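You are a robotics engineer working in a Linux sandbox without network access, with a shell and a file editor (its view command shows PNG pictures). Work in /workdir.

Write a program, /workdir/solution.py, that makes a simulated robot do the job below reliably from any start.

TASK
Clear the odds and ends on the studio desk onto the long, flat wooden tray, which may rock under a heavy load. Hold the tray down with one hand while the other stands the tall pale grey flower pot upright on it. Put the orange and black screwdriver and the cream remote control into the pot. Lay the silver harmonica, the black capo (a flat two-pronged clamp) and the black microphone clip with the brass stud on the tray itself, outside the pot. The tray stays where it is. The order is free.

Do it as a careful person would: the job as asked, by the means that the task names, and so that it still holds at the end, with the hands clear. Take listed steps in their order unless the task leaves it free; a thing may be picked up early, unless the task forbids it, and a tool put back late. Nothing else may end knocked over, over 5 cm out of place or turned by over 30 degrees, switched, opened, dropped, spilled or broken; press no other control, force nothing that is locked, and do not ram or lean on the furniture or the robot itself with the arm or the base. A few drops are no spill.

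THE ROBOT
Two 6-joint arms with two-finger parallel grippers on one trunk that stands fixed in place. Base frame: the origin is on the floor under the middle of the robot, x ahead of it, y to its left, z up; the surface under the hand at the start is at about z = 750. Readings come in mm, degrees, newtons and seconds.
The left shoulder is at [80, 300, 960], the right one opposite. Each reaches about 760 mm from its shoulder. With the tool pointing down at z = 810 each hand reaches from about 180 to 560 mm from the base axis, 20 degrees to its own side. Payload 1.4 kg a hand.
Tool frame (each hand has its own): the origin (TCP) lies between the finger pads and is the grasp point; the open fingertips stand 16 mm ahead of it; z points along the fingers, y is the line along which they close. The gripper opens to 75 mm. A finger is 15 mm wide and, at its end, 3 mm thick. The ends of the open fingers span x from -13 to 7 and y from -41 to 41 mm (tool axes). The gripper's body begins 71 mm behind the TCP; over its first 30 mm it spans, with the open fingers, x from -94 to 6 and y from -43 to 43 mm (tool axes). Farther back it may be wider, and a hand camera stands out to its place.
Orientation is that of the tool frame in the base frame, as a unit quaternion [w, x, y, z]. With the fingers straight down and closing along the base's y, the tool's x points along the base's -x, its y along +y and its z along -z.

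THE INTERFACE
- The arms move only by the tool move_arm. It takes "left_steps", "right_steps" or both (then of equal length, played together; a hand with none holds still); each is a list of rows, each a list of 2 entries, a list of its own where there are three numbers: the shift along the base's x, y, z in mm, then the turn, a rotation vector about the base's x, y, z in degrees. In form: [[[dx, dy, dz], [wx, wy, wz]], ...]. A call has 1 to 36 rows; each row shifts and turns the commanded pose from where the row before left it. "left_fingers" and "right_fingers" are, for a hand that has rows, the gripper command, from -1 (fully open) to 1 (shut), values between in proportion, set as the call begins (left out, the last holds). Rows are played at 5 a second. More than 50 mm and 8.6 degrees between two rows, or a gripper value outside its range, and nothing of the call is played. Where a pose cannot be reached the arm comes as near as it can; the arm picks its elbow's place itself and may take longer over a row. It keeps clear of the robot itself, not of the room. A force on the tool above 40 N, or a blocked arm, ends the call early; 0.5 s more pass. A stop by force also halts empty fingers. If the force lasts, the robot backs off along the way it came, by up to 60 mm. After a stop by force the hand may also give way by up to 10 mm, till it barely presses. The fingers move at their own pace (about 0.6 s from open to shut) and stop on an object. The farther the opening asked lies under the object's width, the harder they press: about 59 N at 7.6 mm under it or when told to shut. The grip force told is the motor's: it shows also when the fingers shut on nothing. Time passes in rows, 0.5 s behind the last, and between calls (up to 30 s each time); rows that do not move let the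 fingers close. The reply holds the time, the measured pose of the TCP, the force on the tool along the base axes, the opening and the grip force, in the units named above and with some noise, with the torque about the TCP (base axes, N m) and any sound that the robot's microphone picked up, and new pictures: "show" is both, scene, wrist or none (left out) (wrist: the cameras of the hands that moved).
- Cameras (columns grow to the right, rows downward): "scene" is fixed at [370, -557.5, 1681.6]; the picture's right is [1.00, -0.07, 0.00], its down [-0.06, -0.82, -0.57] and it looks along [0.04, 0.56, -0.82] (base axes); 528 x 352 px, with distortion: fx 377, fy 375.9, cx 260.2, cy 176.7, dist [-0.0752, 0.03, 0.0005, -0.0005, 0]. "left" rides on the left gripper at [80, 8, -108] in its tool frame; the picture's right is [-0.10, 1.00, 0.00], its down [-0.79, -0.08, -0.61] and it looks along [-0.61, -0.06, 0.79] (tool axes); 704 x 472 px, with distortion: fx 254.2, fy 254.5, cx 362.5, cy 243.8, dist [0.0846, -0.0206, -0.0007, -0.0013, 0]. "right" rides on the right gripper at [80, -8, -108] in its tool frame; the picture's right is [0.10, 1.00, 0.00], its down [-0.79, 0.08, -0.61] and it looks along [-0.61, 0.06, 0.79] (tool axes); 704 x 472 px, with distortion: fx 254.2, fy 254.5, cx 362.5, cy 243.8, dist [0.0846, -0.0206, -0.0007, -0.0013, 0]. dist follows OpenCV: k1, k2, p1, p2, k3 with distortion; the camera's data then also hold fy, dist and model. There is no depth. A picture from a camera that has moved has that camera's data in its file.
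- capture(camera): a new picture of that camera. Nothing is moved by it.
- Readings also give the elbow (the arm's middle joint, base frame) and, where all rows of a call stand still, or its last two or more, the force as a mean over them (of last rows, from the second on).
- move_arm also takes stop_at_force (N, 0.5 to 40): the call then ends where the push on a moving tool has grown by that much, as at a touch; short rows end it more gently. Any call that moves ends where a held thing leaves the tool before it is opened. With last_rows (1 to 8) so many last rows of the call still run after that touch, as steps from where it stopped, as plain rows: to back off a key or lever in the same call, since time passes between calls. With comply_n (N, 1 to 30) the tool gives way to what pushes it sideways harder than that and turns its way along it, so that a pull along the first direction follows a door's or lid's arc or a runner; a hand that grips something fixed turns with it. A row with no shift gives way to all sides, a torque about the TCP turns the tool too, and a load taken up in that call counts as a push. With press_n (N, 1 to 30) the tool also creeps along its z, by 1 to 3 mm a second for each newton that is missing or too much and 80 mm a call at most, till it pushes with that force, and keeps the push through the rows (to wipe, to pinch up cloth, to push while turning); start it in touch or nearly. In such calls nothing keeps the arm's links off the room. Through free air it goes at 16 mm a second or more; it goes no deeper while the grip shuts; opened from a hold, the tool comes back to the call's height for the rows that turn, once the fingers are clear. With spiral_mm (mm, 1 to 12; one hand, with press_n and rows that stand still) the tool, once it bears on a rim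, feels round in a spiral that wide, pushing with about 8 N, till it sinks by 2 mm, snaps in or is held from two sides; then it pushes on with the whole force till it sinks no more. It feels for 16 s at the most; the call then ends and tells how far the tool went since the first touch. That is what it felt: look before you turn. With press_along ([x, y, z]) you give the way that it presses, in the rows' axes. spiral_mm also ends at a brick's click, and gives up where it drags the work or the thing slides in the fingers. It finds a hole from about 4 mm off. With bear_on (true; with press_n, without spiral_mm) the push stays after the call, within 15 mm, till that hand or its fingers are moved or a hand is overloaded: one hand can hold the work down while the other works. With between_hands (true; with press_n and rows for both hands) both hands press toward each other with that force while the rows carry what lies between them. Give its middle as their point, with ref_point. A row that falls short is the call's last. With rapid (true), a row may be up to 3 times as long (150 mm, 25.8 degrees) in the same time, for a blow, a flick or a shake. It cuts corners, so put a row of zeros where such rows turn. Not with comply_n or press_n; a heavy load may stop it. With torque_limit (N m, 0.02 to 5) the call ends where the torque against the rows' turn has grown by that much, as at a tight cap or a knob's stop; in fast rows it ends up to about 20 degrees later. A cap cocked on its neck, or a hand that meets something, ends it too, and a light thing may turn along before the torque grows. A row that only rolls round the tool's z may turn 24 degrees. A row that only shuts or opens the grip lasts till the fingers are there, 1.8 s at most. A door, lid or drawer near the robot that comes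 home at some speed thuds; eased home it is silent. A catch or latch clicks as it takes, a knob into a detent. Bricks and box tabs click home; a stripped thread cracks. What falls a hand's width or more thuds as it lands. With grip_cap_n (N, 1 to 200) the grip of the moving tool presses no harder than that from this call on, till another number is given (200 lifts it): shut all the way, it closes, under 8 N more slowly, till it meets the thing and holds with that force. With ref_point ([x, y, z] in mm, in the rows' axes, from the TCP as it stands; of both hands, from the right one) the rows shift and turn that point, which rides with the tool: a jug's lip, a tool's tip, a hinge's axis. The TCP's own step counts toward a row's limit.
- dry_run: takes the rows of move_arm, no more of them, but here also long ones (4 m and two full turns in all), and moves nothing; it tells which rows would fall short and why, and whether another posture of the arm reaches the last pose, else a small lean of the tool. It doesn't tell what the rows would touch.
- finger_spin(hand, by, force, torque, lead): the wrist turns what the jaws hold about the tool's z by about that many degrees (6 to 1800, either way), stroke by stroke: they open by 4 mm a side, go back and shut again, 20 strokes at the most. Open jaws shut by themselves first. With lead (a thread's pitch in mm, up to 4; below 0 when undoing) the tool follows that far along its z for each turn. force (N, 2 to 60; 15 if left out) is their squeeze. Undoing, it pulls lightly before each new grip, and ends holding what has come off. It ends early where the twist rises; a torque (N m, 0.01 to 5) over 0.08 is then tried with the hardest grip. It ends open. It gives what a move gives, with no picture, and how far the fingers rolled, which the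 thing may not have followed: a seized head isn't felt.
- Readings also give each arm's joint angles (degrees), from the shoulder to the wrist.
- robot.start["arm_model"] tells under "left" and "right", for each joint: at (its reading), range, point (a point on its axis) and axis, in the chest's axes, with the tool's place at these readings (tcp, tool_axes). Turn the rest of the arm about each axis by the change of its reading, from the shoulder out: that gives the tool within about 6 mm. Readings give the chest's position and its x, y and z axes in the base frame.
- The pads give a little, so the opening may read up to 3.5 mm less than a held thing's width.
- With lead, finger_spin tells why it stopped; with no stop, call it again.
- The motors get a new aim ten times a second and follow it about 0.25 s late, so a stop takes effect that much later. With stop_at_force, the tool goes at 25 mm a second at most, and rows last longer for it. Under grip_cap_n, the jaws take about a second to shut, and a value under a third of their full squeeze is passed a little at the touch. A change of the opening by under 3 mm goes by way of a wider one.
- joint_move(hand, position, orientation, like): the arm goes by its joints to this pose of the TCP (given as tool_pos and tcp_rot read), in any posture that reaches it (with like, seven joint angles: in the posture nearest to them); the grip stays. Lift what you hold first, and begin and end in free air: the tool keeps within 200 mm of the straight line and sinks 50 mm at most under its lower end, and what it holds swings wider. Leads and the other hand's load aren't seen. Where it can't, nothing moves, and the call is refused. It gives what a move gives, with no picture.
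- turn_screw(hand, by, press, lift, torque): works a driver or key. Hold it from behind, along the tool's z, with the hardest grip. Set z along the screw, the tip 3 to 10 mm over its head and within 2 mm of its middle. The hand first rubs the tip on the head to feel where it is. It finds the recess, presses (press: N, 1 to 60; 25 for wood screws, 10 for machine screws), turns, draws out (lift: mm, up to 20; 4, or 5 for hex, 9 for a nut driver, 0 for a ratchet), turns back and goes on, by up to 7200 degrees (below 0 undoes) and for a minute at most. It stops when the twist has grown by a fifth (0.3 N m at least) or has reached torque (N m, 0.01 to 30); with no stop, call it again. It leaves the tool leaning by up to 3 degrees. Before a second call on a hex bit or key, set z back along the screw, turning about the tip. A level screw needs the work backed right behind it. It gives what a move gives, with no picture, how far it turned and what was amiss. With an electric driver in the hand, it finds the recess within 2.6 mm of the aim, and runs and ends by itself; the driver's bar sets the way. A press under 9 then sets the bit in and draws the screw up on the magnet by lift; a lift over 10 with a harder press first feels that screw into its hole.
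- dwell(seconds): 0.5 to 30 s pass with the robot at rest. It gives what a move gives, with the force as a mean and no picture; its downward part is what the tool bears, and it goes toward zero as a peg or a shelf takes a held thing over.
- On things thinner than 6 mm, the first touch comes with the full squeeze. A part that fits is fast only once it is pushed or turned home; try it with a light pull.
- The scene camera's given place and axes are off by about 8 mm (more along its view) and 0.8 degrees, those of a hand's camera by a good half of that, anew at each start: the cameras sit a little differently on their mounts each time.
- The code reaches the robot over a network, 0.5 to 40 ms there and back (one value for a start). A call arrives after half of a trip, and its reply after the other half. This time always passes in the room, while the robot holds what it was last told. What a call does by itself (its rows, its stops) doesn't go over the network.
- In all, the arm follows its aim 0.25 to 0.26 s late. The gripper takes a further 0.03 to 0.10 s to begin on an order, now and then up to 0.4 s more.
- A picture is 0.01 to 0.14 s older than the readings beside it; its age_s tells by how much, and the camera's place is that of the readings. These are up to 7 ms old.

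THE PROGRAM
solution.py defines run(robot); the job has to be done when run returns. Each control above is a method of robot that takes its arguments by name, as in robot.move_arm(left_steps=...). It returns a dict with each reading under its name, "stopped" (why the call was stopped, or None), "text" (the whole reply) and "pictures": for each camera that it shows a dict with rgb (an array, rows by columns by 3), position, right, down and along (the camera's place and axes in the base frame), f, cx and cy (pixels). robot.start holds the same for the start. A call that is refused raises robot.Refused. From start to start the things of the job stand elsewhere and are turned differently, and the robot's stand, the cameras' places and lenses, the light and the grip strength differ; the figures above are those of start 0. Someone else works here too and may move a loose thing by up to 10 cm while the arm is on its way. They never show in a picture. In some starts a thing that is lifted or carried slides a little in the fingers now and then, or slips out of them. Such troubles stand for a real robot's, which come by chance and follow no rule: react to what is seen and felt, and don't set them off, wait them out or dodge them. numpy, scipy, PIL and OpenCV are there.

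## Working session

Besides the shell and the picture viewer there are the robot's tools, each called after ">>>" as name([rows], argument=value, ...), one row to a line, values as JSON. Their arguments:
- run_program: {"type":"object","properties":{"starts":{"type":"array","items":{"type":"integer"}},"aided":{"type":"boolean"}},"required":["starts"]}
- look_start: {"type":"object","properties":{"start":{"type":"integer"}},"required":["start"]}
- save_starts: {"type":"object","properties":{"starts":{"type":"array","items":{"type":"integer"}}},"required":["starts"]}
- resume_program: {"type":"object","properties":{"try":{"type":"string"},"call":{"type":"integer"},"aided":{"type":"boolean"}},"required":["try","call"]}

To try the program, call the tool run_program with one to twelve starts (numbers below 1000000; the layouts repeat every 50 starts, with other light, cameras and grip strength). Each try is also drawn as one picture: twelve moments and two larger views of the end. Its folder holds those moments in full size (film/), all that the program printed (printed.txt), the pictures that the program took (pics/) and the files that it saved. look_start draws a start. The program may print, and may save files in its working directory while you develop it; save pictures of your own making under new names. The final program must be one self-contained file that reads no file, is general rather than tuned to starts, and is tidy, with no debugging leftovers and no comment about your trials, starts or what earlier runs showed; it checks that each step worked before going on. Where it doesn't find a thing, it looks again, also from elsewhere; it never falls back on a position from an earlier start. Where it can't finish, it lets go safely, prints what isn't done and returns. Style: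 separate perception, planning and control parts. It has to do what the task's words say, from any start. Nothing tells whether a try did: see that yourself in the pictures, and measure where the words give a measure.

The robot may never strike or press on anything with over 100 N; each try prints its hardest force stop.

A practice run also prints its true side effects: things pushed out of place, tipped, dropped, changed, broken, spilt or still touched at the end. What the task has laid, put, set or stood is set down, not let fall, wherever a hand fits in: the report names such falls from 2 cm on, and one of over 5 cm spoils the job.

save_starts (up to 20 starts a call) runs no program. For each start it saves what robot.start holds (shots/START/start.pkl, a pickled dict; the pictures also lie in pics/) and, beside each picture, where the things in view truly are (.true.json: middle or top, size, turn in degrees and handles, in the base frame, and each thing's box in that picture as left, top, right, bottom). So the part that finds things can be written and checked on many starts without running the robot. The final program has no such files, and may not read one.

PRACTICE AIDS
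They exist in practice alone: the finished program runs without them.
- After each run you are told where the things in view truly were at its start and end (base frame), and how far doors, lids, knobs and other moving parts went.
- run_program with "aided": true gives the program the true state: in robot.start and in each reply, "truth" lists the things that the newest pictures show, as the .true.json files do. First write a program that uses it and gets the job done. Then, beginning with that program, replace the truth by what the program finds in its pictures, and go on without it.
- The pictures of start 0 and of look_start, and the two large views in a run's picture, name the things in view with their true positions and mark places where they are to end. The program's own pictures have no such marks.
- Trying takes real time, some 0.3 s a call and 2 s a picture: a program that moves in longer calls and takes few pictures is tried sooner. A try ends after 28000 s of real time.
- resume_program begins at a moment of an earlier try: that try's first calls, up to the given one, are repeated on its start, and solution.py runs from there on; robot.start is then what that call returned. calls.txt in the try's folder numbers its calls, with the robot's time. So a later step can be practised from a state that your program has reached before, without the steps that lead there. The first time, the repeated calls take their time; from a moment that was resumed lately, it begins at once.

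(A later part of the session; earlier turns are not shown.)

```bash
cd /workdir; cat parts/g_task.py
```

```text
# =============================================================================
# The job
# =============================================================================

# Tool readings (place, yaw, lean) high above the desk from which the hand cameras see all of it.
SURVEY = {"left": [([370, 130, 950], -20, 0), ([460, 60, 990], -32, 22), ([500, 240, 940], -8, 14)],
          "right": [([370, -130, 950], 20, 0), ([460, -80, 990], 30, 22), ([470, -270, 990], 4, 22)]}
HOLDING_FORCE = 8.0
MAX_ATTEMPTS = 16  # at finding or moving each thing
ORANGE_SHARE, EDGE_SHARE = 0.012, 0.012  # what the screwdriver and the remote add to a look into the pot, at the least


class Job:
    def __init__(self, robot):
        self.arms = {side: Arm(robot, side) for side in SIGN}
        self.attempts, self.failed = dict.fromkeys(ONTO_TRAY + INTO_POT, 0), {name: [] for name in ONTO_TRAY + INTO_POT}
        self.laid, self.in_pot, self.pot_edges = set(), set(), None
        self.pot_spot, self.holder, self.engaged = POT_SPOTS[0], None, {}
        views = [View(robot.start, side) for side in SIGN]
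        for side, arm in self.arms.items():
            for place, yaw, lean in SURVEY[side]:
                way = straight_line(arm.reading, pose(place, tool_axes(yaw, lean)), 60)[1:]
                arm.follow(inverse_kinematics(side, way), [FAST] * len(way), show="wrist")
                views.append(View(arm.reply, side))
        self.desk = Desk(views)
        for arm in self.arms.values():
            arm.calibration = self.desk.calibration

    # ---- getting about

    def obstacles(self, arm):
        return Obstacles(self.desk, arm.side, self.arms[OTHER[arm.side]].pose)

    def travel(self, arm, goal, opening=None, **options):
        held, obstacles = arm.held, self.obstacles(arm)
        for stops in ([arm.pose, goal], [arm.pose, PARKED[arm.side], goal]):
            legs = [route(obstacles, a, b, max(arm.width, opening or 0), held and held.load, urgent=True) for a, b in zip(stops, stops[1:])]
            if all(leg is not None for leg in legs):
                break
        else:
            raise Setback("there is no free way for the " + arm.side + " arm")
        way = np.concatenate([leg[1:] for leg in legs])
        arm.move(way, FAST if held is None else SLOW if held.thing.name == "pot" else STEADY, opening=opening, **options)

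    def park(self, arm):
        if arm is not self.holder and np.linalg.norm(twist_between(arm.pose, PARKED[arm.side])) > 25:
            self.travel(arm, PARKED[arm.side])

    def withdraw(self, arm):
        arm.rise(HOVER, self.obstacles(arm))
        self.engaged.pop(arm, None)

    # ---- looking

    def sight(self, arm):
        """Takes in the picture of the arm's last move."""
        view = View(arm.reply, arm.side)
        self.desk.calibration.add(view)
        return self.desk.sight(view)

    def confirm(self, name, sight):
        return self.desk.accept(self.desk.match(name, [sight]), DOUBT)

    def look_at(self, point, radius, distance, attempt, steepness=4):
        """A picture of the place round a point by the nearest hand that can take one, or None."""
        for side in sorted(SIGN, key=lambda side: -SIGN[side] * point[1]):
            arm = self.arms[side]
            goal = look_pose(Obstacles(self.desk, side), arm.pose, point, radius, distance, steepness, attempt)
            if goal is not None:
                self.park(self.arms[OTHER[side]])
                self.travel(arm, goal, OPEN, show="wrist")
                return self.sight(arm)
        return None

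    def look_into_pot(self, expected=None):
        """Checks the pot's place from straight above, and notes what has come into it."""
        for attempt in range(2):
            sight = self.look_at(self.desk.things["pot"].pose[:3, 3] + POT_HEIGHT * UP, POT_RADIUS, 185, attempt, 25)
            if sight and self.confirm("pot", sight):
                orange, edges = pot_contents(sight, self.desk.things["pot"])
                if orange > ORANGE_SHARE and "screwdriver" not in self.in_pot:
                    self.note_in_pot("screwdriver")
                elif expected == "remote" and edges > (self.pot_edges or 0) + EDGE_SHARE:
                    self.note_in_pot("remote")
                if expected is None or expected in self.in_pot:
                    self.pot_edges = edges
                    return

    def note_in_pot(self, name):
        self.in_pot.add(name)
        self.desk.things.pop(name, None)
        self.desk.lost.discard(name)

    def seek(self, name):
        """Looks over the desk for a lost thing, beginning at its likeliest place."""
        desk, best = self.desk, None
        first = desk.things[name].place[:2]
        spots = [np.array([desk.front + x, desk.tray[1] + y]) for x in (80, 240) for y in (-360, -180, 0, 160, 320)]
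        height, radius, distance = (DESK + POT_HEIGHT, 120, 220) if name == "pot" else (DESK, 110, 260)
        for count, spot in enumerate([first, first] + sorted(spots, key=lambda spot: np.linalg.norm(spot - first))):
            sight = self.look_at(np.r_[spot, height], radius, distance, self.attempts[name] + (count == 1))
            if sight:
                best = max(filter(None, [best, desk.match(name, [sight])]), key=lambda thing: thing.quality)
                if desk.accept(best):
                    return
        if not (best and desk.accept(best, DOUBT)):
            self.attempts[name] += 5
            raise Setback("the " + name + " is nowhere to be seen")

    # ---- handling

    def approach(self, name):
        """Brings a hand over a thing, and gives the grasp that fits the picture from there."""
        for _ in range(4):
            grasp, _ = plan_transfer(self.desk, name, self.pot_spot, self.failed[name]) or (None, None)
            if grasp is None:
                raise Setback("no hand can take the " + name + " to its place")
            arm, other = self.arms[grasp.side], self.arms[OTHER[grasp.side]]
            if name != "pot":
                self.park(other)
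            elif self.holder is not other:
                self.release_tray()
                self.park(arm)
                self.hold_tray(other)
            self.travel(arm, shifted(grasp.pose, HOVER * UP), max(grasp.opening, 50), show="wrist")
            sight = self.sight(arm)
            if not self.confirm(name, sight):
                raise Setback("the " + name + " is no longer where it was")
            self.desk.note_clutter(sight)
            grasp, obstacles = grasp.following(self.desk.things[name]), self.obstacles(arm)
            if grasp and obstacles.reach(grasp.pose[None]) > -1 and obstacles.room(grasp.pose, grasp.opening, None, grasp.thing.ground, True) > 0.7:
                return arm, grasp
        raise Setback("the " + name + " does not keep still")

    def pick_up(self, arm, grasp):
        name = grasp.thing.name
        self.engaged[arm] = grasp
        self.laid.discard(name)
        if name == "pot":
            arm.line(grasp.pose, SLOW, opening=grasp.opening, touching=True)
            above = arm.pose[2, 3] - grasp.pose[2, 3]
        else:
            above = arm.touch_down(grasp.pose, opening=grasp.opening)
        if above > 9:
            raise Setback("the fingers met something on the way down to the " + name)
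        arm.grip(grasp)
        del self.desk.things[name]
        arm.rise(LIFT, self.obstacles(arm))
        arm.check_hold()

    def hold_tray(self, arm):
        goal = holding_pose(Obstacles(self.desk, arm.side), self.pot_spot)
        if goal is None:
            raise Setback("there is no room to hold the tray")
        self.travel(arm, shifted(goal, HOVER * UP), 0)
        self.holder = arm
        if abs(arm.touch_down(goal)) > 9:
            raise Setback("the holding hand is not on the tray")
        arm.bear_down(HOLDING_FORCE)

    def release_tray(self):
        if self.holder is not None:
            self.holder.lift_off(self.obstacles(self.holder))
            self.holder = None

    def set_down(self, arm, goal, ground):
        """Lowers the held thing until the surface bears it, and lets go."""
        grasp = arm.held
        above = arm.touch_down(goal, limit=32)
        arm.check_hold()
        if above > 22:
            raise Setback("the " + grasp.thing.name + " is caught on something")
        self.desk.things[grasp.thing.name] = grasp.released_at(arm.pose, ground)
        arm.relax()
        arm.let_go(min(grasp.opening, grasp.width + (36 if grasp.thing.name == "pot" else 22)))
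        self.withdraw(arm)

    def lower_into_pot(self, arm, way):
        """Goes down in stages, since the thing may come to stand on what is in the pot already."""
        grasp, pot = arm.held, self.desk.things["pot"]
        for stage in np.array_split(way, max(2, len(way) // 3)):
            arm.move(stage, SLOW, touching=True)
            if np.linalg.norm((arm.pose - stage[-1])[:3, 3]) > 12:
                arm.follow([arm.q], [2 * CREEP], touching=True)
                break
        arm.check_hold()
        if apply(arm.pose, grasp.load)[:, 2].min() > pot.ground + POT_HEIGHT - 45:
            raise Setback("the " + grasp.thing.name + " is caught on the pot's rim")
        self.lose(grasp, arm)
        arm.let_go(grasp.width + 16)
        self.withdraw(arm)

    def lose(self, grasp, arm):
        """A thing that has left the hand is lost until a picture shows it."""
        thing = grasp.released_at(arm.pose, DESK)
        self.desk.things[thing.name] = thing.at(thing.place, ground_under(self.desk.tray, thing.place))
        self.desk.lost.add(thing.name)

    def transfer(self, name):
        arm, grasp = self.approach(name)
        self.pick_up(arm, grasp)
        way, _ = delivery(self.obstacles(arm), grasp, self.pot_spot) or (None, None)
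        if way is None:
            raise Setback("there is no room for the " + name)
        self.travel(arm, way[0])
        arm.check_hold()
        if name in INTO_POT:
            try:
                self.lower_into_pot(arm, way)
            finally:
                if arm.holds():
                    arm.line(way[0], SLOW)
            return self.look_into_pot(name)
        self.set_down(arm, way[-1], BOARD)
        self.laid.add(name)
        if name == "pot":
            self.release_tray()
            self.look_into_pot()
        else:
            arm.send([STILL] * 2, opening=max(arm.width, 56), show="wrist")
            self.confirm(name, self.sight(arm))

    def free_hand(self, arm, grasp, anywhere):
        """Puts what is still held back, or else down where it is, and lifts the hand clear."""
        name = grasp.thing.name
        if arm.holds() and not anywhere:
            arm.rise(LIFT, self.obstacles(arm))
            self.travel(arm, shifted(grasp.pose, LIFT * UP))
            self.set_down(arm, grasp.pose, grasp.thing.ground)
        else:
            if arm.holds():
                arm.sink()
            if name not in self.desk.things:
                self.lose(grasp, arm)
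            arm.relax()
            arm.let_go(grasp.opening if name == "pot" else max(arm.width + 12, 30))
            self.withdraw(arm)
        self.desk.lost.add(name)

    def recover(self):
        """Frees the hands after a setback."""
        for arm, grasp in list(self.engaged.items()):
            self.failed[grasp.thing.name].append(grasp)
            any(self.try_to(self.free_hand, arm, grasp, attempt > 1) for attempt in range(5))
        any(self.try_to(self.release_tray) for _ in range(3))

    # ---- the whole

    @staticmethod
    def try_to(step, *arguments):
        try:
            step(*arguments)
        except Setback as setback:
            print("Setback:", setback)
            return False
        return True

    def is_done(self, name):
        if name in INTO_POT:
            return name in self.in_pot
        if name not in self.laid or name in self.desk.lost:
            return False
        return on_tray(self.desk.tray, self.desk.things[name].place, 45 if name == "pot" else 20)

    def pending(self):
        names = [name for name, count in self.attempts.items() if not self.is_done(name) and count < MAX_ATTEMPTS]
        return names if self.is_done("pot") or "pot" in names else []

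    def next_thing(self, names):
        """What is lost comes first, the pot before all; then what goes on the tray, in an order that leaves room for all."""
        lost, for_tray = [name for name in SHAPES if name in names and name in self.desk.lost], [name for name in names if name in ONTO_TRAY]
        if lost or not for_tray:
            return (lost or names)[0]
        order, self.pot_spot = schedule(self.desk, for_tray, self.pot_spot)
        return (order or for_tray)[0]

    def advance(self, name):
        if name not in self.desk.lost:
            return self.transfer(name)
        if name in INTO_POT and self.is_done("pot"):
            self.look_into_pot(name)
        if name in self.desk.lost:
            self.seek(name)

    def work(self):
        while names := self.pending():
            name = self.next_thing(names)
            if not self.try_to(self.advance, name):
                self.recover()
                self.desk.lost |= {name} & set(self.desk.things)
            self.attempts[name] += 1
        for arm in self.arms.values():
            self.try_to(self.park, arm)


def run(robot):
    job = Job(robot)
    job.work()
    undone = [name for name in ONTO_TRAY + INTO_POT if not job.is_done(name)]
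    print("Not done: " + ", ".join(undone) if undone else "All is done.")
```

```bash
cd /workdir; cat parts/a_geom.py parts/e_plan.py
```

```text
import copy

import cv2
import numpy as np
from scipy.ndimage import gaussian_filter1d
from scipy.sparse.csgraph import dijkstra
from scipy.spatial.transform import Rotation

# =============================================================================
# Geometry: poses are 4 x 4 matrices in the base frame, in mm and degrees
# =============================================================================

DESK = 750.0
SIGN = {"left": 1, "right": -1}
OTHER = {"left": "right", "right": "left"}
JOINT_LOW = np.array([-140.0, -80, 30, -84, 8, -114])
JOINT_HIGH = np.array([165.0, 110, 168, 84, 172, 114])
UPPER_ARM, FOREARM, FOREARM_BEND = 264.0, np.hypot(60, 245), np.arctan2(60, 245)
WRIST_LINK, WRIST_TO_TCP = 74.0, np.array([44.0, 0, 166.2])
UP = np.array([0.0, 0, 1])


def turn(axis, degrees):
    """Rotation matrices about the x (0), y (1) or z (2) axis."""
    a = np.radians(np.asarray(degrees, float))
    i, j = (axis + 1) % 3, (axis + 2) % 3
    R = np.zeros(a.shape + (3, 3))
    R[..., axis, axis] = 1
    R[..., i, i] = R[..., j, j] = np.cos(a)
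    R[..., j, i], R[..., i, j] = np.sin(a), -np.sin(a)
    return R


def from_rotvec(degrees):
    degrees = np.array(degrees, float)
    return Rotation.from_rotvec(degrees.reshape(-1, 3), degrees=True).as_matrix().reshape(degrees.shape + (3,))


def to_rotvec(R):
    return Rotation.from_matrix(R.reshape(-1, 3, 3)).as_rotvec(degrees=True).reshape(R.shape[:-1])


def pose(position, R=np.eye(3)):
    position = np.asarray(position, float)
    T = np.zeros(np.broadcast_shapes(position.shape[:-1], R.shape[:-2]) + (4, 4))
    T[..., :3, :3], T[..., :3, 3], T[..., 3, 3] = R, position, 1
    return T


def apply(T, points):
    return np.asarray(points, float) @ np.swapaxes(T[..., :3, :3], -1, -2) + T[..., None, :3, 3]


def shifted(T, by):
    return pose(T[..., :3, 3] + by, T[..., :3, :3])


def nudged(T, twist):
    """The pose shifted by twist[:3] and turned about its own origin by twist[3:]."""
    return pose(T[..., :3, 3] + twist[..., :3], from_rotvec(twist[..., 3:]) @ T[..., :3, :3])


def twist_between(A, B):
    return np.concatenate([B[..., :3, 3] - A[..., :3, 3], to_rotvec(B[..., :3, :3] @ np.swapaxes(A[..., :3, :3], -1, -2))], -1)


def tool_axes(yaw, lean=0.0, tilt=0.0):
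    """Fingers down, leant about their closing line, tilted across it and turned about the vertical."""
    return turn(2, yaw) @ turn(0, tilt) @ turn(1, -np.asarray(lean, float)) @ np.diag([-1.0, 1, -1])


def inverse_kinematics(side, T):
    """Joint angles for tool poses; a pose out of reach gets a stretched elbow, which is out of range."""
    s, R = SIGN[side], T[..., :3, :3]
    wrist = T[..., :3, 3] - R @ WRIST_TO_TCP - [60, 300 * s, 960]
    swing = np.degrees(np.arctan2(wrist[..., 1], wrist[..., 0]))
    R = turn(2, -swing) @ R
    pitch = np.arctan2(R[..., 0, 2], R[..., 2, 2]) % (2 * np.pi)
    out = np.hypot(wrist[..., 0], wrist[..., 1]) - 20 - WRIST_LINK * np.sin(pitch)
    up = wrist[..., 2] - WRIST_LINK * np.cos(pitch)
    bend = np.arccos(np.clip((out ** 2 + up ** 2 - UPPER_ARM ** 2 - FOREARM ** 2) / (2 * UPPER_ARM * FOREARM), -1, 1))
    shoulder = np.arctan2(out, up) - np.arctan2(FOREARM * np.sin(bend), UPPER_ARM + FOREARM * np.cos(bend))
    elbow = bend + FOREARM_BEND
    return np.degrees(np.stack([-s * np.radians(swing), shoulder, elbow, pitch - shoulder - elbow,
                                np.pi / 2 + s * np.arcsin(np.clip(R[..., 1, 2], -1, 1)),
                                -s * np.arctan2(R[..., 1, 0], R[..., 1, 1])], -1))


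def joint_margin(q):
    return np.minimum(q - JOINT_LOW, JOINT_HIGH - q).min(-1)


def arm_chain(side, q):
    """The tool's pose, and a point and the direction of each joint's axis."""
    s, q = SIGN[side], np.asarray(q, float)
    base = turn(2, -s * q[..., 0])
    upper = base @ turn(1, q[..., 1])
    fore = upper @ turn(1, q[..., 2])
    link = fore @ turn(1, q[..., 3])
    hand = link @ turn(0, s * (90 - q[..., 4]))
    tool = hand @ turn(2, -s * q[..., 5])
    foot = np.broadcast_to([60.0, 300 * s, 960], q.shape[:-1] + (3,))
    shoulder = foot + base[..., 0] * 20
    elbow = shoulder + upper[..., 2] * UPPER_ARM
    flex = elbow + fore @ [-60.0, 0, 245]
    wrist = flex + link[..., 2] * WRIST_LINK
    points = np.stack([foot, shoulder, elbow, flex, wrist, wrist], -2)
    axes = np.stack([-s * base[..., 2], base[..., 1], base[..., 1], base[..., 1], -s * link[..., 0], -s * tool[..., 2]], -2)
    return pose(wrist + tool @ WRIST_TO_TCP, tool), points, axes


def forward_kinematics(side, q):
    return arm_chain(side, q)[0]


def straight_line(A, B, step=10.0):
    """Poses from A to B, both included, at most step mm and half as many degrees apart."""
    twist = twist_between(A, B)
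    n = int(max(np.linalg.norm(twist[:3]), 2 * np.linalg.norm(twist[3:])) / step) + 1
    return nudged(A, np.linspace(0, 1, n + 1)[:, None] * twist)


# =============================================================================
# Planning: grasps, places to set things down, and free ways between them
# =============================================================================

OPEN = 75.0
HOVER, LIFT = 60.0, 45.0
PARKED = {"left": pose([310, 330, 900], tool_axes(0, 5)), "right": pose([235, -300, 920], tool_axes(0, 5))}


# Sections of a finger: their place along the tool's z, the x of their back, their thickness, and the clearance they need.
FINGER = np.array([(-58, -94, 25, 7), (-38, -67, 19, 5), (-18, -40, 13, 4), (0, -16, 7.5, 3.5), (8, -6, 5, 3), (16, 2, 3, 3)])


def hand_points(width, levels=FINGER[:, 0]):
    """Points on the fingers and the gripper's body in tool axes, and the clearance that each of them needs."""
    points, margins = [], []
    for z, back, thick, margin in zip(*[np.interp(levels, FINGER[:, 0], column) for column in FINGER.T]):
        across = np.array([-1, 1])[:, None] * (width / 2 + np.array([0, thick]))
        points.append(box_corners(np.linspace(back, 7, 2 + int(7 - back) // 30), across.ravel(), [z]))
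        margins += [margin] * len(points[-1])
    points.append(np.vstack([box_corners((-94, -60, -25, 8), (-17, 17), [-62]), box_corners((-94, -43, 8), (-50, 50), (-80, -101))]))
    return np.vstack(points), np.array(margins + [8] * len(points[-1]), float)


def outer_points(thing):
    """Points spread over a thing's outside, in its own axes."""
    if thing.name == "pot":
        return np.vstack([(POT_FOOT + (POT_RADIUS - POT_FOOT) * f) * CIRCLE[::2] + f * POT_HEIGHT * UP for f in (0, 0.2, 0.6, 1)])
    points = []
    for _, corners in thing.parts:
        low, high = corners.min(0), corners.max(0)
        points.append(box_corners(*[np.linspace(a, b, 2 + int(b - a) // 28) for a, b in zip(low, high)]))
    points = np.vstack(points)
    return points[np.unique(np.round(points / 9), axis=0, return_index=True)[1]]


class Obstacles:
    """Distances to all that one arm has to keep clear of."""

    TOPS = DESK + np.array([8, 14.5, 21, 35, 50, 80, 112, 250, 700], np.float32)

    def __init__(self, desk, side, other_pose=None, without=()):
        self.desk, self.side = desk, side
        self.pot = None if "pot" in without else desk.things.get("pot")
        heights = desk.heights(without)
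        layers = [cv2.distanceTransform((heights < below + 0.6).astype(np.uint8), cv2.DIST_L2, 5) for below in [DESK, *self.TOPS[:-1]]]
        self.layers = np.minimum(np.stack(layers, -1), 1000) * CELL
        other = PARKED[OTHER[side]] if other_pose is None else other_pose
        centres, radii = arm_spheres(OTHER[side], inverse_kinematics(OTHER[side], other))
        self.centres = np.vstack([centres[[1, 2, 4, 5, 7, 10, 15]], apply(other, [[-5, 0, -10], [-40, 0, -65]]), BOOM_MICROPHONE[0] + desk.anchor()])
        self.radii = np.r_[radii[[1, 2, 4, 5, 7, 10, 15]] + 15, 50, 85, [BOOM_MICROPHONE[1]] * len(BOOM_MICROPHONE[0])]

    def distance(self, points, ground=DESK, open_pot=False):
        """The surface of height ground, and all below it, is left out."""
        points, first = points.astype(np.float32), int(ground > DESK)
        i, j = plan_cell(points)
        distance = np.sqrt((self.layers[i, j, first:] ** 2 + np.maximum(points[..., 2:] - self.TOPS[first:], 0) ** 2).min(-1))
        centres = self.centres.astype(np.float32)
        squares = (points ** 2).sum(-1, keepdims=True) - 2 * points @ centres.T + (centres ** 2).sum(-1)
        distance = np.minimum(distance, (np.sqrt(np.maximum(squares, 0)) - self.radii.astype(np.float32)).min(-1))
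        if self.pot is not None:
            height = points[..., 2] - self.pot.ground
            outside = np.linalg.norm(points[..., :2] - self.pot.place[:2], axis=-1) - np.interp(height, [0, POT_HEIGHT], [POT_FOOT, POT_RADIUS])
            beside = np.maximum(outside, -outside - POT_WALL) if open_pot else outside
            distance = np.minimum(distance, np.hypot(np.maximum(beside, 0), np.maximum(height - POT_HEIGHT, 0)))
        return distance

    def gaps(self, T, width, load=None, ground=DESK, open_pot=False):
        """For tool poses: the gap at each point of the hand, the arm and the load, its height, and the gap it needs."""
        hand, margins = hand_points(width)
        if load is not None:
            hand, margins = np.vstack([hand, load]), np.r_[margins, 4 + 0.04 * np.linalg.norm(load, axis=1)]
        centres, radii = arm_spheres(self.side, inverse_kinematics(self.side, T))
        points, radii = np.concatenate([apply(T, hand), centres], -2), np.r_[np.zeros(len(hand)), radii]
        margins = np.r_[margins, [12] * 9, [8] * 7]
        return self.distance(points, ground, open_pot) - radii, points[..., 2] - radii - ground, margins

    def room(self, T, width, load=None, ground=DESK, open_pot=False):
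        """The least gap as a multiple of the gap needed; fingers and load may touch the ground."""
        gaps, heights, margins = self.gaps(T, width, load, ground, open_pot)
        count = len(hand_points(width)[0])
        bulky = np.r_[np.nonzero(margins[:count] >= 5)[0], np.arange(-16, 0)]
        return np.minimum((gaps / margins).min(-1), (1.5 * heights[..., bulky] / margins[bulky]).min(-1))

    def headroom(self, T):
        """The least gap between the arm and the other arm or the microphone."""
        centres, radii = arm_spheres(self.side, inverse_kinematics(self.side, T))
        return (np.linalg.norm(centres[..., None, :] - self.centres, axis=-1) - self.radii - radii[:, None]).min((-1, -2))

    def reach(self, T):
        """How far the joints stay from their limits, in degrees."""
        margin = joint_margin(inverse_kinematics(self.side, T))
        near = margin > -12
        if near.any():
            margin[near] = joint_margin(self.desk.calibration.joints(self.side, T[near]))
        return margin


def route(obstacles, start, goal, width, load=None, urgent=False):
    """Tool poses from start to goal between which the joints can go straight, or None; a load is kept low."""
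    side, random = obstacles.side, np.random.default_rng(1)
    ends = inverse_kinematics(side, np.stack([start, goal]))

    def slack(T):
        gaps, heights, margins = obstacles.gaps(T, width, load)
        return np.minimum(gaps, heights) - margins

    end_slack = slack(forward_kinematics(side, ends)) - 3

    def clear(T, spare):
        away = [np.linalg.norm(T[:, :3, 3] - end[:3, 3], axis=1)[:, None] for end in (start, goal)]
        return (slack(T) >= np.minimum(np.minimum(*[s + 0.06 * d for s, d in zip(end_slack, away)]), spare)).all(-1)

    def passable(a, b, spare):
        return clear(forward_kinematics(side, np.linspace(a, b, 3 + int(abs(b - a).max() / 1.6))), spare).all()

    if passable(*ends, 14):
        return np.stack([start, goal])
    for spread, spare in ((0.5, 14), (1.0, 14), (1.3, 14), (0.25, 8), (0.8, 5))[:5 if urgent else 3]:
        along, size = np.clip(random.uniform(-0.4, 1.4, (900, 1)), 0, 1), spread * random.uniform(0.3, 1, (900, 1))
        nodes = ends[0] + along * (ends[1] - ends[0])
        moved = nudged(forward_kinematics(side, nodes), size * random.normal(size=(900, 6)) * [90, 90, 70, 16, 16, 24])
        nodes = np.where(random.random((900, 1)) < 0.6, inverse_kinematics(side, moved), nodes + size * random.normal(size=(900, 6)) * 28)
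        nodes = nodes[joint_margin(nodes) > 5]
        nodes = np.vstack([ends, nodes[clear(forward_kinematics(side, nodes), spare)][:130]])
        places = forward_kinematics(side, nodes)[:, :3, 3]
        too_high = np.maximum(places[:, 2] - places[:2, 2].max(), 0) * (load is not None)
        costs = np.linalg.norm(places[:, None] - places, axis=-1) + 2 * np.linalg.norm(nodes[:, None] - nodes, axis=-1) + 20 + 2 * too_high
        tested = set()
        for _ in range(350):
            before, way = dijkstra(costs, indices=0, return_predecessors=True)[1], [1]
            while way[-1] > 0:
                way.append(before[way[-1]])
            if way[-1] < 0:
                break
            for a, b in zip(way, way[1:]):
                if (a, b) not in tested and not passable(nodes[a], nodes[b], spare):
                    costs[a, b] = costs[b, a] = 0
                    break
                tested.add((a, b))
            else:
                return np.concatenate([start[None], forward_kinematics(side, nodes[way[-2:0:-1]]), goal[None]])
    return None


# Ways to grip each thing, in its own axes: the place (x, y), the direction across which the fingers close, the
# width there, the opening to come with, the height that the fingertips have to get under, and the grip's merit.
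GRIPS = {
    "screwdriver": [(x, 0, 0, 32, opening, 18, merit + opening / 60) for x, merit in ((-76, 0.3), (-60, 0.2), (-46, 0)) for opening in (48, 58)],
    "remote": [(sign * x, 0, 0, 34, opening, 11, x / 80 + opening / 60) for x in (12, 28, 42) for sign in (-1, 1) for opening in (48, 60)],
    "harmonica": [(x, 0, 0, 28, opening, 18, opening / 60 - abs(x) / 80) for x in (-30, -15, 0, 15, 30) for opening in (44, 58)],
    "capo": [(4, 2, 90, 43, 66, 8, 0.9), (18, -12, 90, 16, 34, 9, 0.5), (18, -22, 90, 16, 36, 9, 0.4),
             (-15, -12, 79, 9, 30, 8, 0.4), (-17, -21, 79, 9, 32, 8, 0.3)],
    "clip": [(0, -8, 0, 52, OPEN, 20, 0.9), (0, -8, 90, 55, OPEN, 12, 0.6), (0, -8, 0, 52, 68, 20, 0.6)],
}
POT_GRIP_DEPTH, POT_SWING = 20.0, 11.0
MAX_SLANT, MAX_FALL = {"remote": 38.0, "screwdriver": 26.0}, 115.0  # of a thing that is let go in the pot, which the hand can't enter


class Grasp:
    """The tool's pose at a thing, and the thing's pose in the tool's axes once the fingers have shut."""

    def __init__(self, side, thing, T, skew, width, opening, score):
        self.side, self.thing, self.pose, self.skew = side, thing, T, skew
        self.width, self.opening, self.score = width, opening, score
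        squared = pose(T[:3, 3], turn(2, -skew) @ T[:3, :3])
        self.in_hand = np.linalg.inv(squared) @ thing.pose
        self.load = apply(self.in_hand, outer_points(thing))

    def released_at(self, T, ground):
        """The thing as it lies once the fingers have opened at this pose."""
        T = T @ self.in_hand
        return self.thing.at([T[0, 3], T[1, 3], np.degrees(np.arctan2(T[1, 0], T[0, 0]))], ground)

    def following(self, thing):
        """The same grasp of the thing as it has now been seen, or None if that is too different."""
        change = twist_between(self.thing.pose, thing.pose)
        if thing.parts is not self.thing.parts or np.linalg.norm(change) > 25:
            return None
        return Grasp(self.side, thing, thing.pose @ np.linalg.inv(self.thing.pose) @ self.pose, self.skew, self.width, self.opening, self.score)


def unlikeness(in_hand, other):
    """How differently a thing lies in the hand; 1 is about 7 degrees or 20 mm."""
    return abs(in_hand - other)[..., :3, :].max(-2) @ [8, 4, 0, 0.05]


def options(*choices):
    return [a.ravel() for a in np.meshgrid(*choices, indexing="ij")]


def merit(obstacles, T, width, above, load=None, ground=DESK, open_pot=False):
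    """Scores poses, to be reached from the given height, by room and reach; -inf where they won't do."""
    score = np.full(len(T), -np.inf)
    reach = obstacles.reach(T)
    able = np.nonzero(reach > 1)[0]
    reach[able] = np.minimum(reach[able], 1 + obstacles.reach(shifted(T[able], above * UP)))
    able = np.nonzero(reach > 1)[0]
    room = obstacles.room(T[able], width, load, ground, open_pot)
    if above:
        room[room >= 1] = np.minimum(room[room >= 1], 1.3 * obstacles.room(shifted(T[able[room >= 1]], above * UP), width, load, ground, open_pot))
    score[able] = np.where(room >= 1, 2 - 2 / np.clip(room, 1, 4) + np.minimum(reach[able], 8) / 12, -np.inf)
    return score


def grasps(obstacles, thing, failed):
    """All ways to grasp a flat-lying thing with one hand, best first; those like a failed one rank lower."""
    skew, flip, lean, tilt = options([-24, -12, 0, 12, 24] if thing.name == "capo" else [-10, 0, 10], [0, 180], np.arange(-30, 43, 6), np.arange(-28, 29, 4))
    mirror = -1 if thing.parts is SHAPES["capo"][1] else 1
    found = []
    for x, y, direction, width, opening, height, worth in GRIPS[thing.name]:
        if thing.parts is SHAPES["clip"][1]:
            y, width = y / 3, min(width, 55 if direction else 42)
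        yaw = thing.place[2] + mirror * direction + skew + flip
        R = tool_axes(yaw, lean, tilt)
        slope = abs(np.sin(np.radians(tilt)))
        bite = height - (width / 2 + 3 + (width / 2) * (thing.name in ("remote", "harmonica"))) * slope
        pads = R @ [1.0, 0, 16] - 0.6 * height * tool_axes(yaw, lean) @ [0.5, 0, 1]
        T = pose(apply(thing.pose, [[x, mirror * y, 0]]) - pads, R)
        T[:, 2, 3] = thing.ground - (R[:, 2] @ hand_points(opening)[0].T).min(1)
        score = np.full(len(T), -np.inf)
        able = bite > 3
        score[able] = merit(obstacles, T[able], opening, HOVER, ground=thing.ground)
        able = np.isfinite(score)
        score[able] -= 2 * ramp(-np.minimum(*[obstacles.headroom(shifted(T[able], up * UP)) for up in (HOVER, 140)]), -45, 10)
        score += worth - 4 / np.clip(bite, 3, 12) - abs(skew) / 40 - abs(tilt) / 40 - (lean / 60) ** 2
        if thing.name in INTO_POT:  # it goes in deepest with its long end ahead of the fingers, on the camera's side
            score += -np.sign(x) * thing.pose[:3, 0] @ R @ [0.2, 0, 0.8]
        score -= sum(0.5 * bell(unlikeness(np.linalg.inv(T) @ thing.pose, grasp.in_hand), 3) for grasp in failed)
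        found += [(score[k], T[k], skew[k], width, opening) for k in np.nonzero(np.isfinite(score))[0]]
    found.sort(key=lambda entry: -entry[0])
    return (Grasp(obstacles.side, thing, *entry[1:], entry[0]) for entry in found)


def pot_grasps(obstacles, pot):
    """Ways to pinch the pot's rim, best first."""
    yaw, edge, lean = options(np.arange(-70, 71, 5), [-1, 1], np.arange(24, 55, 6))
    T = pose(apply(pot.pose, [[0, 0, POT_HEIGHT - POT_GRIP_DEPTH]]) + (POT_RADIUS - 4) * edge[:, None] * turn(2, yaw)[..., 1], tool_axes(yaw, lean))
    sideways = abs(inverse_kinematics(obstacles.side, T)[:, 4] - 90)
    score = merit(obstacles, T, 52, HOVER, open_pot=True) - abs(lean - 42) / 30 - sideways / 40
    return (Grasp(obstacles.side, pot, T[k], 0, 9, 52, score[k]) for k in np.argsort(-score) if np.isfinite(score[k]))


def flat_middle(desk):
    """The frame in the middle of the tray's flat part, with y to the robot's left."""
    return flat_pose(desk.tray, BOARD) @ pose([-desk.calibration.lip_side * LIP_WIDTH / 2, 0, 0])


def set_downs(obstacles, grasp, spots, turns):
    """Tool poses that stand the held thing on the tray at these spots, turned so, and their scores."""
    places = np.c_[apply(flat_middle(obstacles.desk), spots)[:, :2], grasp.thing.place[2] + turns]
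    T = flat_pose(places, BOARD) @ np.linalg.inv(grasp.in_hand)
    load = grasp.load
    if grasp.thing.name == "pot":  # its foot only just fits beside the lip
        load = load[outer_points(grasp.thing)[:, 2] > LIP - BOARD]
    return T, merit(obstacles, T, min(grasp.opening, grasp.width + 22), LIFT, load, BOARD) - abs(turns) / 200


def lay_pose(obstacles, grasp, pot_spot):
    """Where on the tray to lay a thing: well inside its edges, and as far from the pot as may be."""
    x, y, turns = options([-24, -12, 0, 12, 24], np.arange(-190, 191, 10), np.arange(-135, 136, 15))
    spots, axes = np.c_[x, y, 0 * x], turn(2, grasp.thing.place[2] + turns - obstacles.desk.tray[2])
    outline = apply(pose(spots, axes), outer_points(grasp.thing))[..., :2]
    inside = (TRAY_HALF - [LIP_WIDTH / 2, 0] - abs(outline)).min((1, 2))
    from_pot = abs(outline[..., 1] - pot_spot).min(1) - POT_RADIUS
    able = (inside > 12) & (from_pot > 15)
    T, score = set_downs(obstacles, grasp, spots[able], turns[able])
    score += np.minimum(inside[able], 24) / 20 + from_pot[able] / 50
    return T[np.argmax(score)] if np.isfinite(score).any() else None


def pot_pose(obstacles, grasp, spot):
    """Where to stand the pot; hanging by its rim, it has its foot swung towards the hand."""
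    turns = np.arange(-40, 41, 4)
    to_hand = turn(2, turns - obstacles.desk.tray[2]) @ ((grasp.pose - grasp.thing.pose)[:3, 3] * [1, 1, 0]) / POT_RADIUS
    T, score = set_downs(obstacles, grasp, [-4.0 * obstacles.desk.calibration.lip_side, spot, 0] - POT_SWING * to_hand, turns)
    score -= abs(inverse_kinematics(obstacles.side, T)[:, 4] - 90) / 40
    return T[np.argmax(score)] if np.isfinite(score).any() else None


def holding_pose(obstacles, pot_spot):
    """Where the shut fingers press on the tray, far from the pot."""
    x, y, yaw, lean = options([-40, -20, 0, 20, 40], SIGN[obstacles.side] * np.arange(20, 201, 10), np.arange(-60, 61, 15), [-8, 0, 8, 16])
    R = tool_axes(yaw, lean)
    T = pose(apply(flat_middle(obstacles.desk), np.c_[x, y, 0 * x]) - R @ [5.0, 0, 16], R)
    score = merit(obstacles, T, 0, HOVER, ground=BOARD) + np.minimum(abs(y - pot_spot), 280) / 100 - abs(x) / 80 - abs(lean) / 40 - abs(yaw) / 150
    return T[np.argmax(score)] if np.isfinite(score).any() else None


def depth_in_pot(grasp, T):
    """How far above the pot's foot each tool pose has to stay, lowered straight down, for hand and load to clear the pot."""
    hand, margins = hand_points(grasp.width + 16, np.arange(-58, 17, 8.2))
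    camera = box_corners((10, 35, 60, 85, 102), (-22, 0, 22), (-92, -112, -134))
    points, margins = apply(T, np.vstack([hand, camera, grasp.load])), np.r_[margins, [8] * len(camera), [8] * len(grasp.load)] + 2
    radius = np.linalg.norm(points[..., :2], axis=-1)
    below = np.interp(radius + margins + POT_WALL, [POT_FOOT, POT_RADIUS], [POT_FLOOR, POT_HEIGHT])
    return (np.where(radius - margins > POT_RADIUS, 0, below) + margins - points[..., 2]).max(-1)


def insertion(obstacles, grasp):
    """Tool poses that lower the held thing into the pot, its long end first, and their score; or None."""
    pot, random, n = obstacles.pot, np.random.default_rng(2), 900
    corners = outer_points(grasp.thing)
    end = np.array([corners[:, 0].max() * (1 if np.linalg.inv(grasp.in_hand)[0, 3] < 0 else -1), 0, corners[:, 2].mean()])
    tip, axis = apply(grasp.in_hand, [end])[0], grasp.in_hand[:3, 0] * np.sign(end[0])
    slant = MAX_SLANT[grasp.thing.name] * np.sqrt(random.random(n))
    R = from_rotvec(slant[:, None] * turn(2, random.uniform(0, 360, n))[..., 0]) @ Rotation.align_vectors([-UP], [axis])[0].as_matrix()
    T = pose((random.normal(size=(n, 3)) * 16 - R @ tip / 2) * [1, 1, 0], R)
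    T[:, 2, 3] = depth_in_pot(grasp, T)
    fall = apply(T, [tip])[:, 0, 2] - POT_FLOOR
    able = fall < MAX_FALL
    yaws = np.arange(0, 360, 15) + random.uniform(0, 15, (able.sum(), 1))
    T, cost = (pose(pot.pose[:3, 3], turn(2, yaws)) @ T[able, None]).reshape(-1, 4, 4), np.repeat((fall / 80 + slant / 100)[able], 24)
    reach = np.minimum(*[joint_margin(inverse_kinematics(obstacles.side, shifted(T, up * UP))) for up in (0, 50)])
    likely = np.argsort(np.where(reach > 2, cost - np.minimum(reach, 10) / 12, np.inf))[:min(200, (reach > 2).sum())]
    T = T[likely]
    score = merit(obstacles, T, grasp.width + 16, 50, grasp.load, open_pot=True) - cost[likely]
    for k in np.argsort(-score)[:min(8, np.isfinite(score).sum())]:
        entries = np.r_[np.zeros((1, 3)), random.normal(size=(59, 3)) * 14]
        entries = from_rotvec(entries[np.argsort(np.linalg.norm(entries, axis=1))]) @ T[k, :3, :3]
        lowest = T[k] @ pose(tip)
        mouth = np.r_[(lowest[:2, 3] + pot.place[:2]) / 2, pot.ground + POT_HEIGHT + 32]
        for entry in entries[obstacles.reach(pose(mouth - entries @ tip, entries)) > 1][:5]:
            way = straight_line(pose(mouth, entry), lowest, 15) @ pose(-tip)
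            if obstacles.reach(way).min() > 0 and obstacles.room(way, grasp.width + 16, grasp.load, open_pot=True).min() >= 1:
                return way, score[k]
    return None


ONTO_TRAY, INTO_POT = ("harmonica", "clip", "capo", "pot"), ("remote", "screwdriver")
POT_SPOTS = (-110.0, -140.0, -60.0)  # along the tray, from its middle


def delivery(obstacles, grasp, pot_spot):
    """Tool poses from above the place where the held thing belongs down to it, and their score; or None."""
    if grasp.thing.name in INTO_POT:
        return insertion(obstacles, grasp)
    T = (pot_pose if grasp.thing.name == "pot" else lay_pose)(obstacles, grasp, pot_spot)
    return None if T is None else (np.stack([shifted(T, LIFT * UP), T]), 0.0)


def plan_transfer(desk, name, pot_spot, failed=()):
    """The best grasp of a thing that also lets the hand bring it to its place, with the tool's pose there; or None."""
    thing, best, best_score = desk.things[name], None, -np.inf
    for side in SIGN:
        other_pose = holding_pose(Obstacles(desk, OTHER[side]), pot_spot) if name == "pot" else PARKED[OTHER[side]]
        if other_pose is None:
            continue
        around, rest, tried = Obstacles(desk, side, other_pose), Obstacles(desk, side, other_pose, [name]), []
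        for grasp in pot_grasps(around, thing) if name == "pot" else grasps(around, thing, failed):
            if len(tried) > 40 or best_score > grasp.score + 0.6 * (name in INTO_POT):
                break
            if all(unlikeness(grasp.in_hand, other) > (2.0 if name in INTO_POT else 1.5) for other in tried):
                tried.append(grasp.in_hand)
                way, score = delivery(rest, grasp, pot_spot) or (None, -np.inf)
                if grasp.score + score > best_score and route(rest, shifted(grasp.pose, LIFT * UP), way[0], grasp.width, grasp.load) is not None:
                    best, best_score = (grasp, way[-1]), grasp.score + score
    return best


def sequence(desk, names, pot_spot):
    """The longest order in which these things can be brought to the tray one after another."""
    best = []
    for name in names:
        plan = plan_transfer(desk, name, pot_spot) if len(best) < len(names) else None
        if plan is not None:
            after = copy.copy(desk)
            after.things = {**desk.things, name: plan[0].released_at(plan[1], BOARD)}
            best = max(best, [name] + sequence(after, [n for n in names if n != name], pot_spot), key=len)
    return best


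def schedule(desk, names, pot_spot):
    """An order for the things that go on the tray, and a spot for the pot, preferably the given one."""
    best = [], pot_spot
    for spot in dict.fromkeys((pot_spot,) + POT_SPOTS * ("pot" in names)):
        if len(best[0]) < len(names):
            best = max(best, (sequence(desk, names, spot), spot), key=lambda entry: len(entry[0]))
    return best


def look_pose(obstacles, start, point, radius, distance, steepness, attempt):
    """A pose near start from which the hand's camera looks steeply and freely at a level disc; or None."""
    side, random, n = obstacles.side, np.random.default_rng(attempt), 2500
    mount = obstacles.desk.calibration.mounts[side]
    R = tool_axes(random.uniform(-120, 120, n), random.uniform(-32, 55, n), random.uniform(-20, 20, n))
    rays = np.c_[random.uniform(-0.3, 0.3, n), random.uniform(-0.55, -0.2, n), np.ones(n)]
    rays = (R @ mount[:3, :3] @ rays[..., None])[..., 0] / np.linalg.norm(rays, axis=1, keepdims=True)
    T = pose(point - distance * random.uniform(0.9, 1.25, (n, 1)) * rays - R @ mount[:3, 3], R)
    right, down, depth = np.moveaxis(apply(np.linalg.inv(T @ mount), point + radius * CIRCLE), -1, 0)
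    in_picture = ((abs(right) < 1.2 * depth) & (down > -0.85 * depth) & (down < 0.12 * depth)).mean(1)
    score = merit(obstacles, T, OPEN, 0) + 3 * in_picture - steepness * rays[:, 2] + attempt * random.random(n)
    score -= np.linalg.norm(inverse_kinematics(side, T) - inverse_kinematics(side, start), axis=1) / 120
    able = np.nonzero(np.isfinite(score) & (T[:, 2, 3] > max(DESK + 70, point[2] + 40)))[0]
    able = able[obstacles.room(T[able], OPEN) > 2.5]
    if obstacles.pot is not None and np.linalg.norm(point[:2] - obstacles.pot.place[:2]) > POT_RADIUS:
        able = able[obstacles.distance(point - np.arange(70, distance, 20)[:, None] * rays[able, None]).min(1) > 20]
    return T[able[np.argmax(score[able])]] if len(able) else None
```

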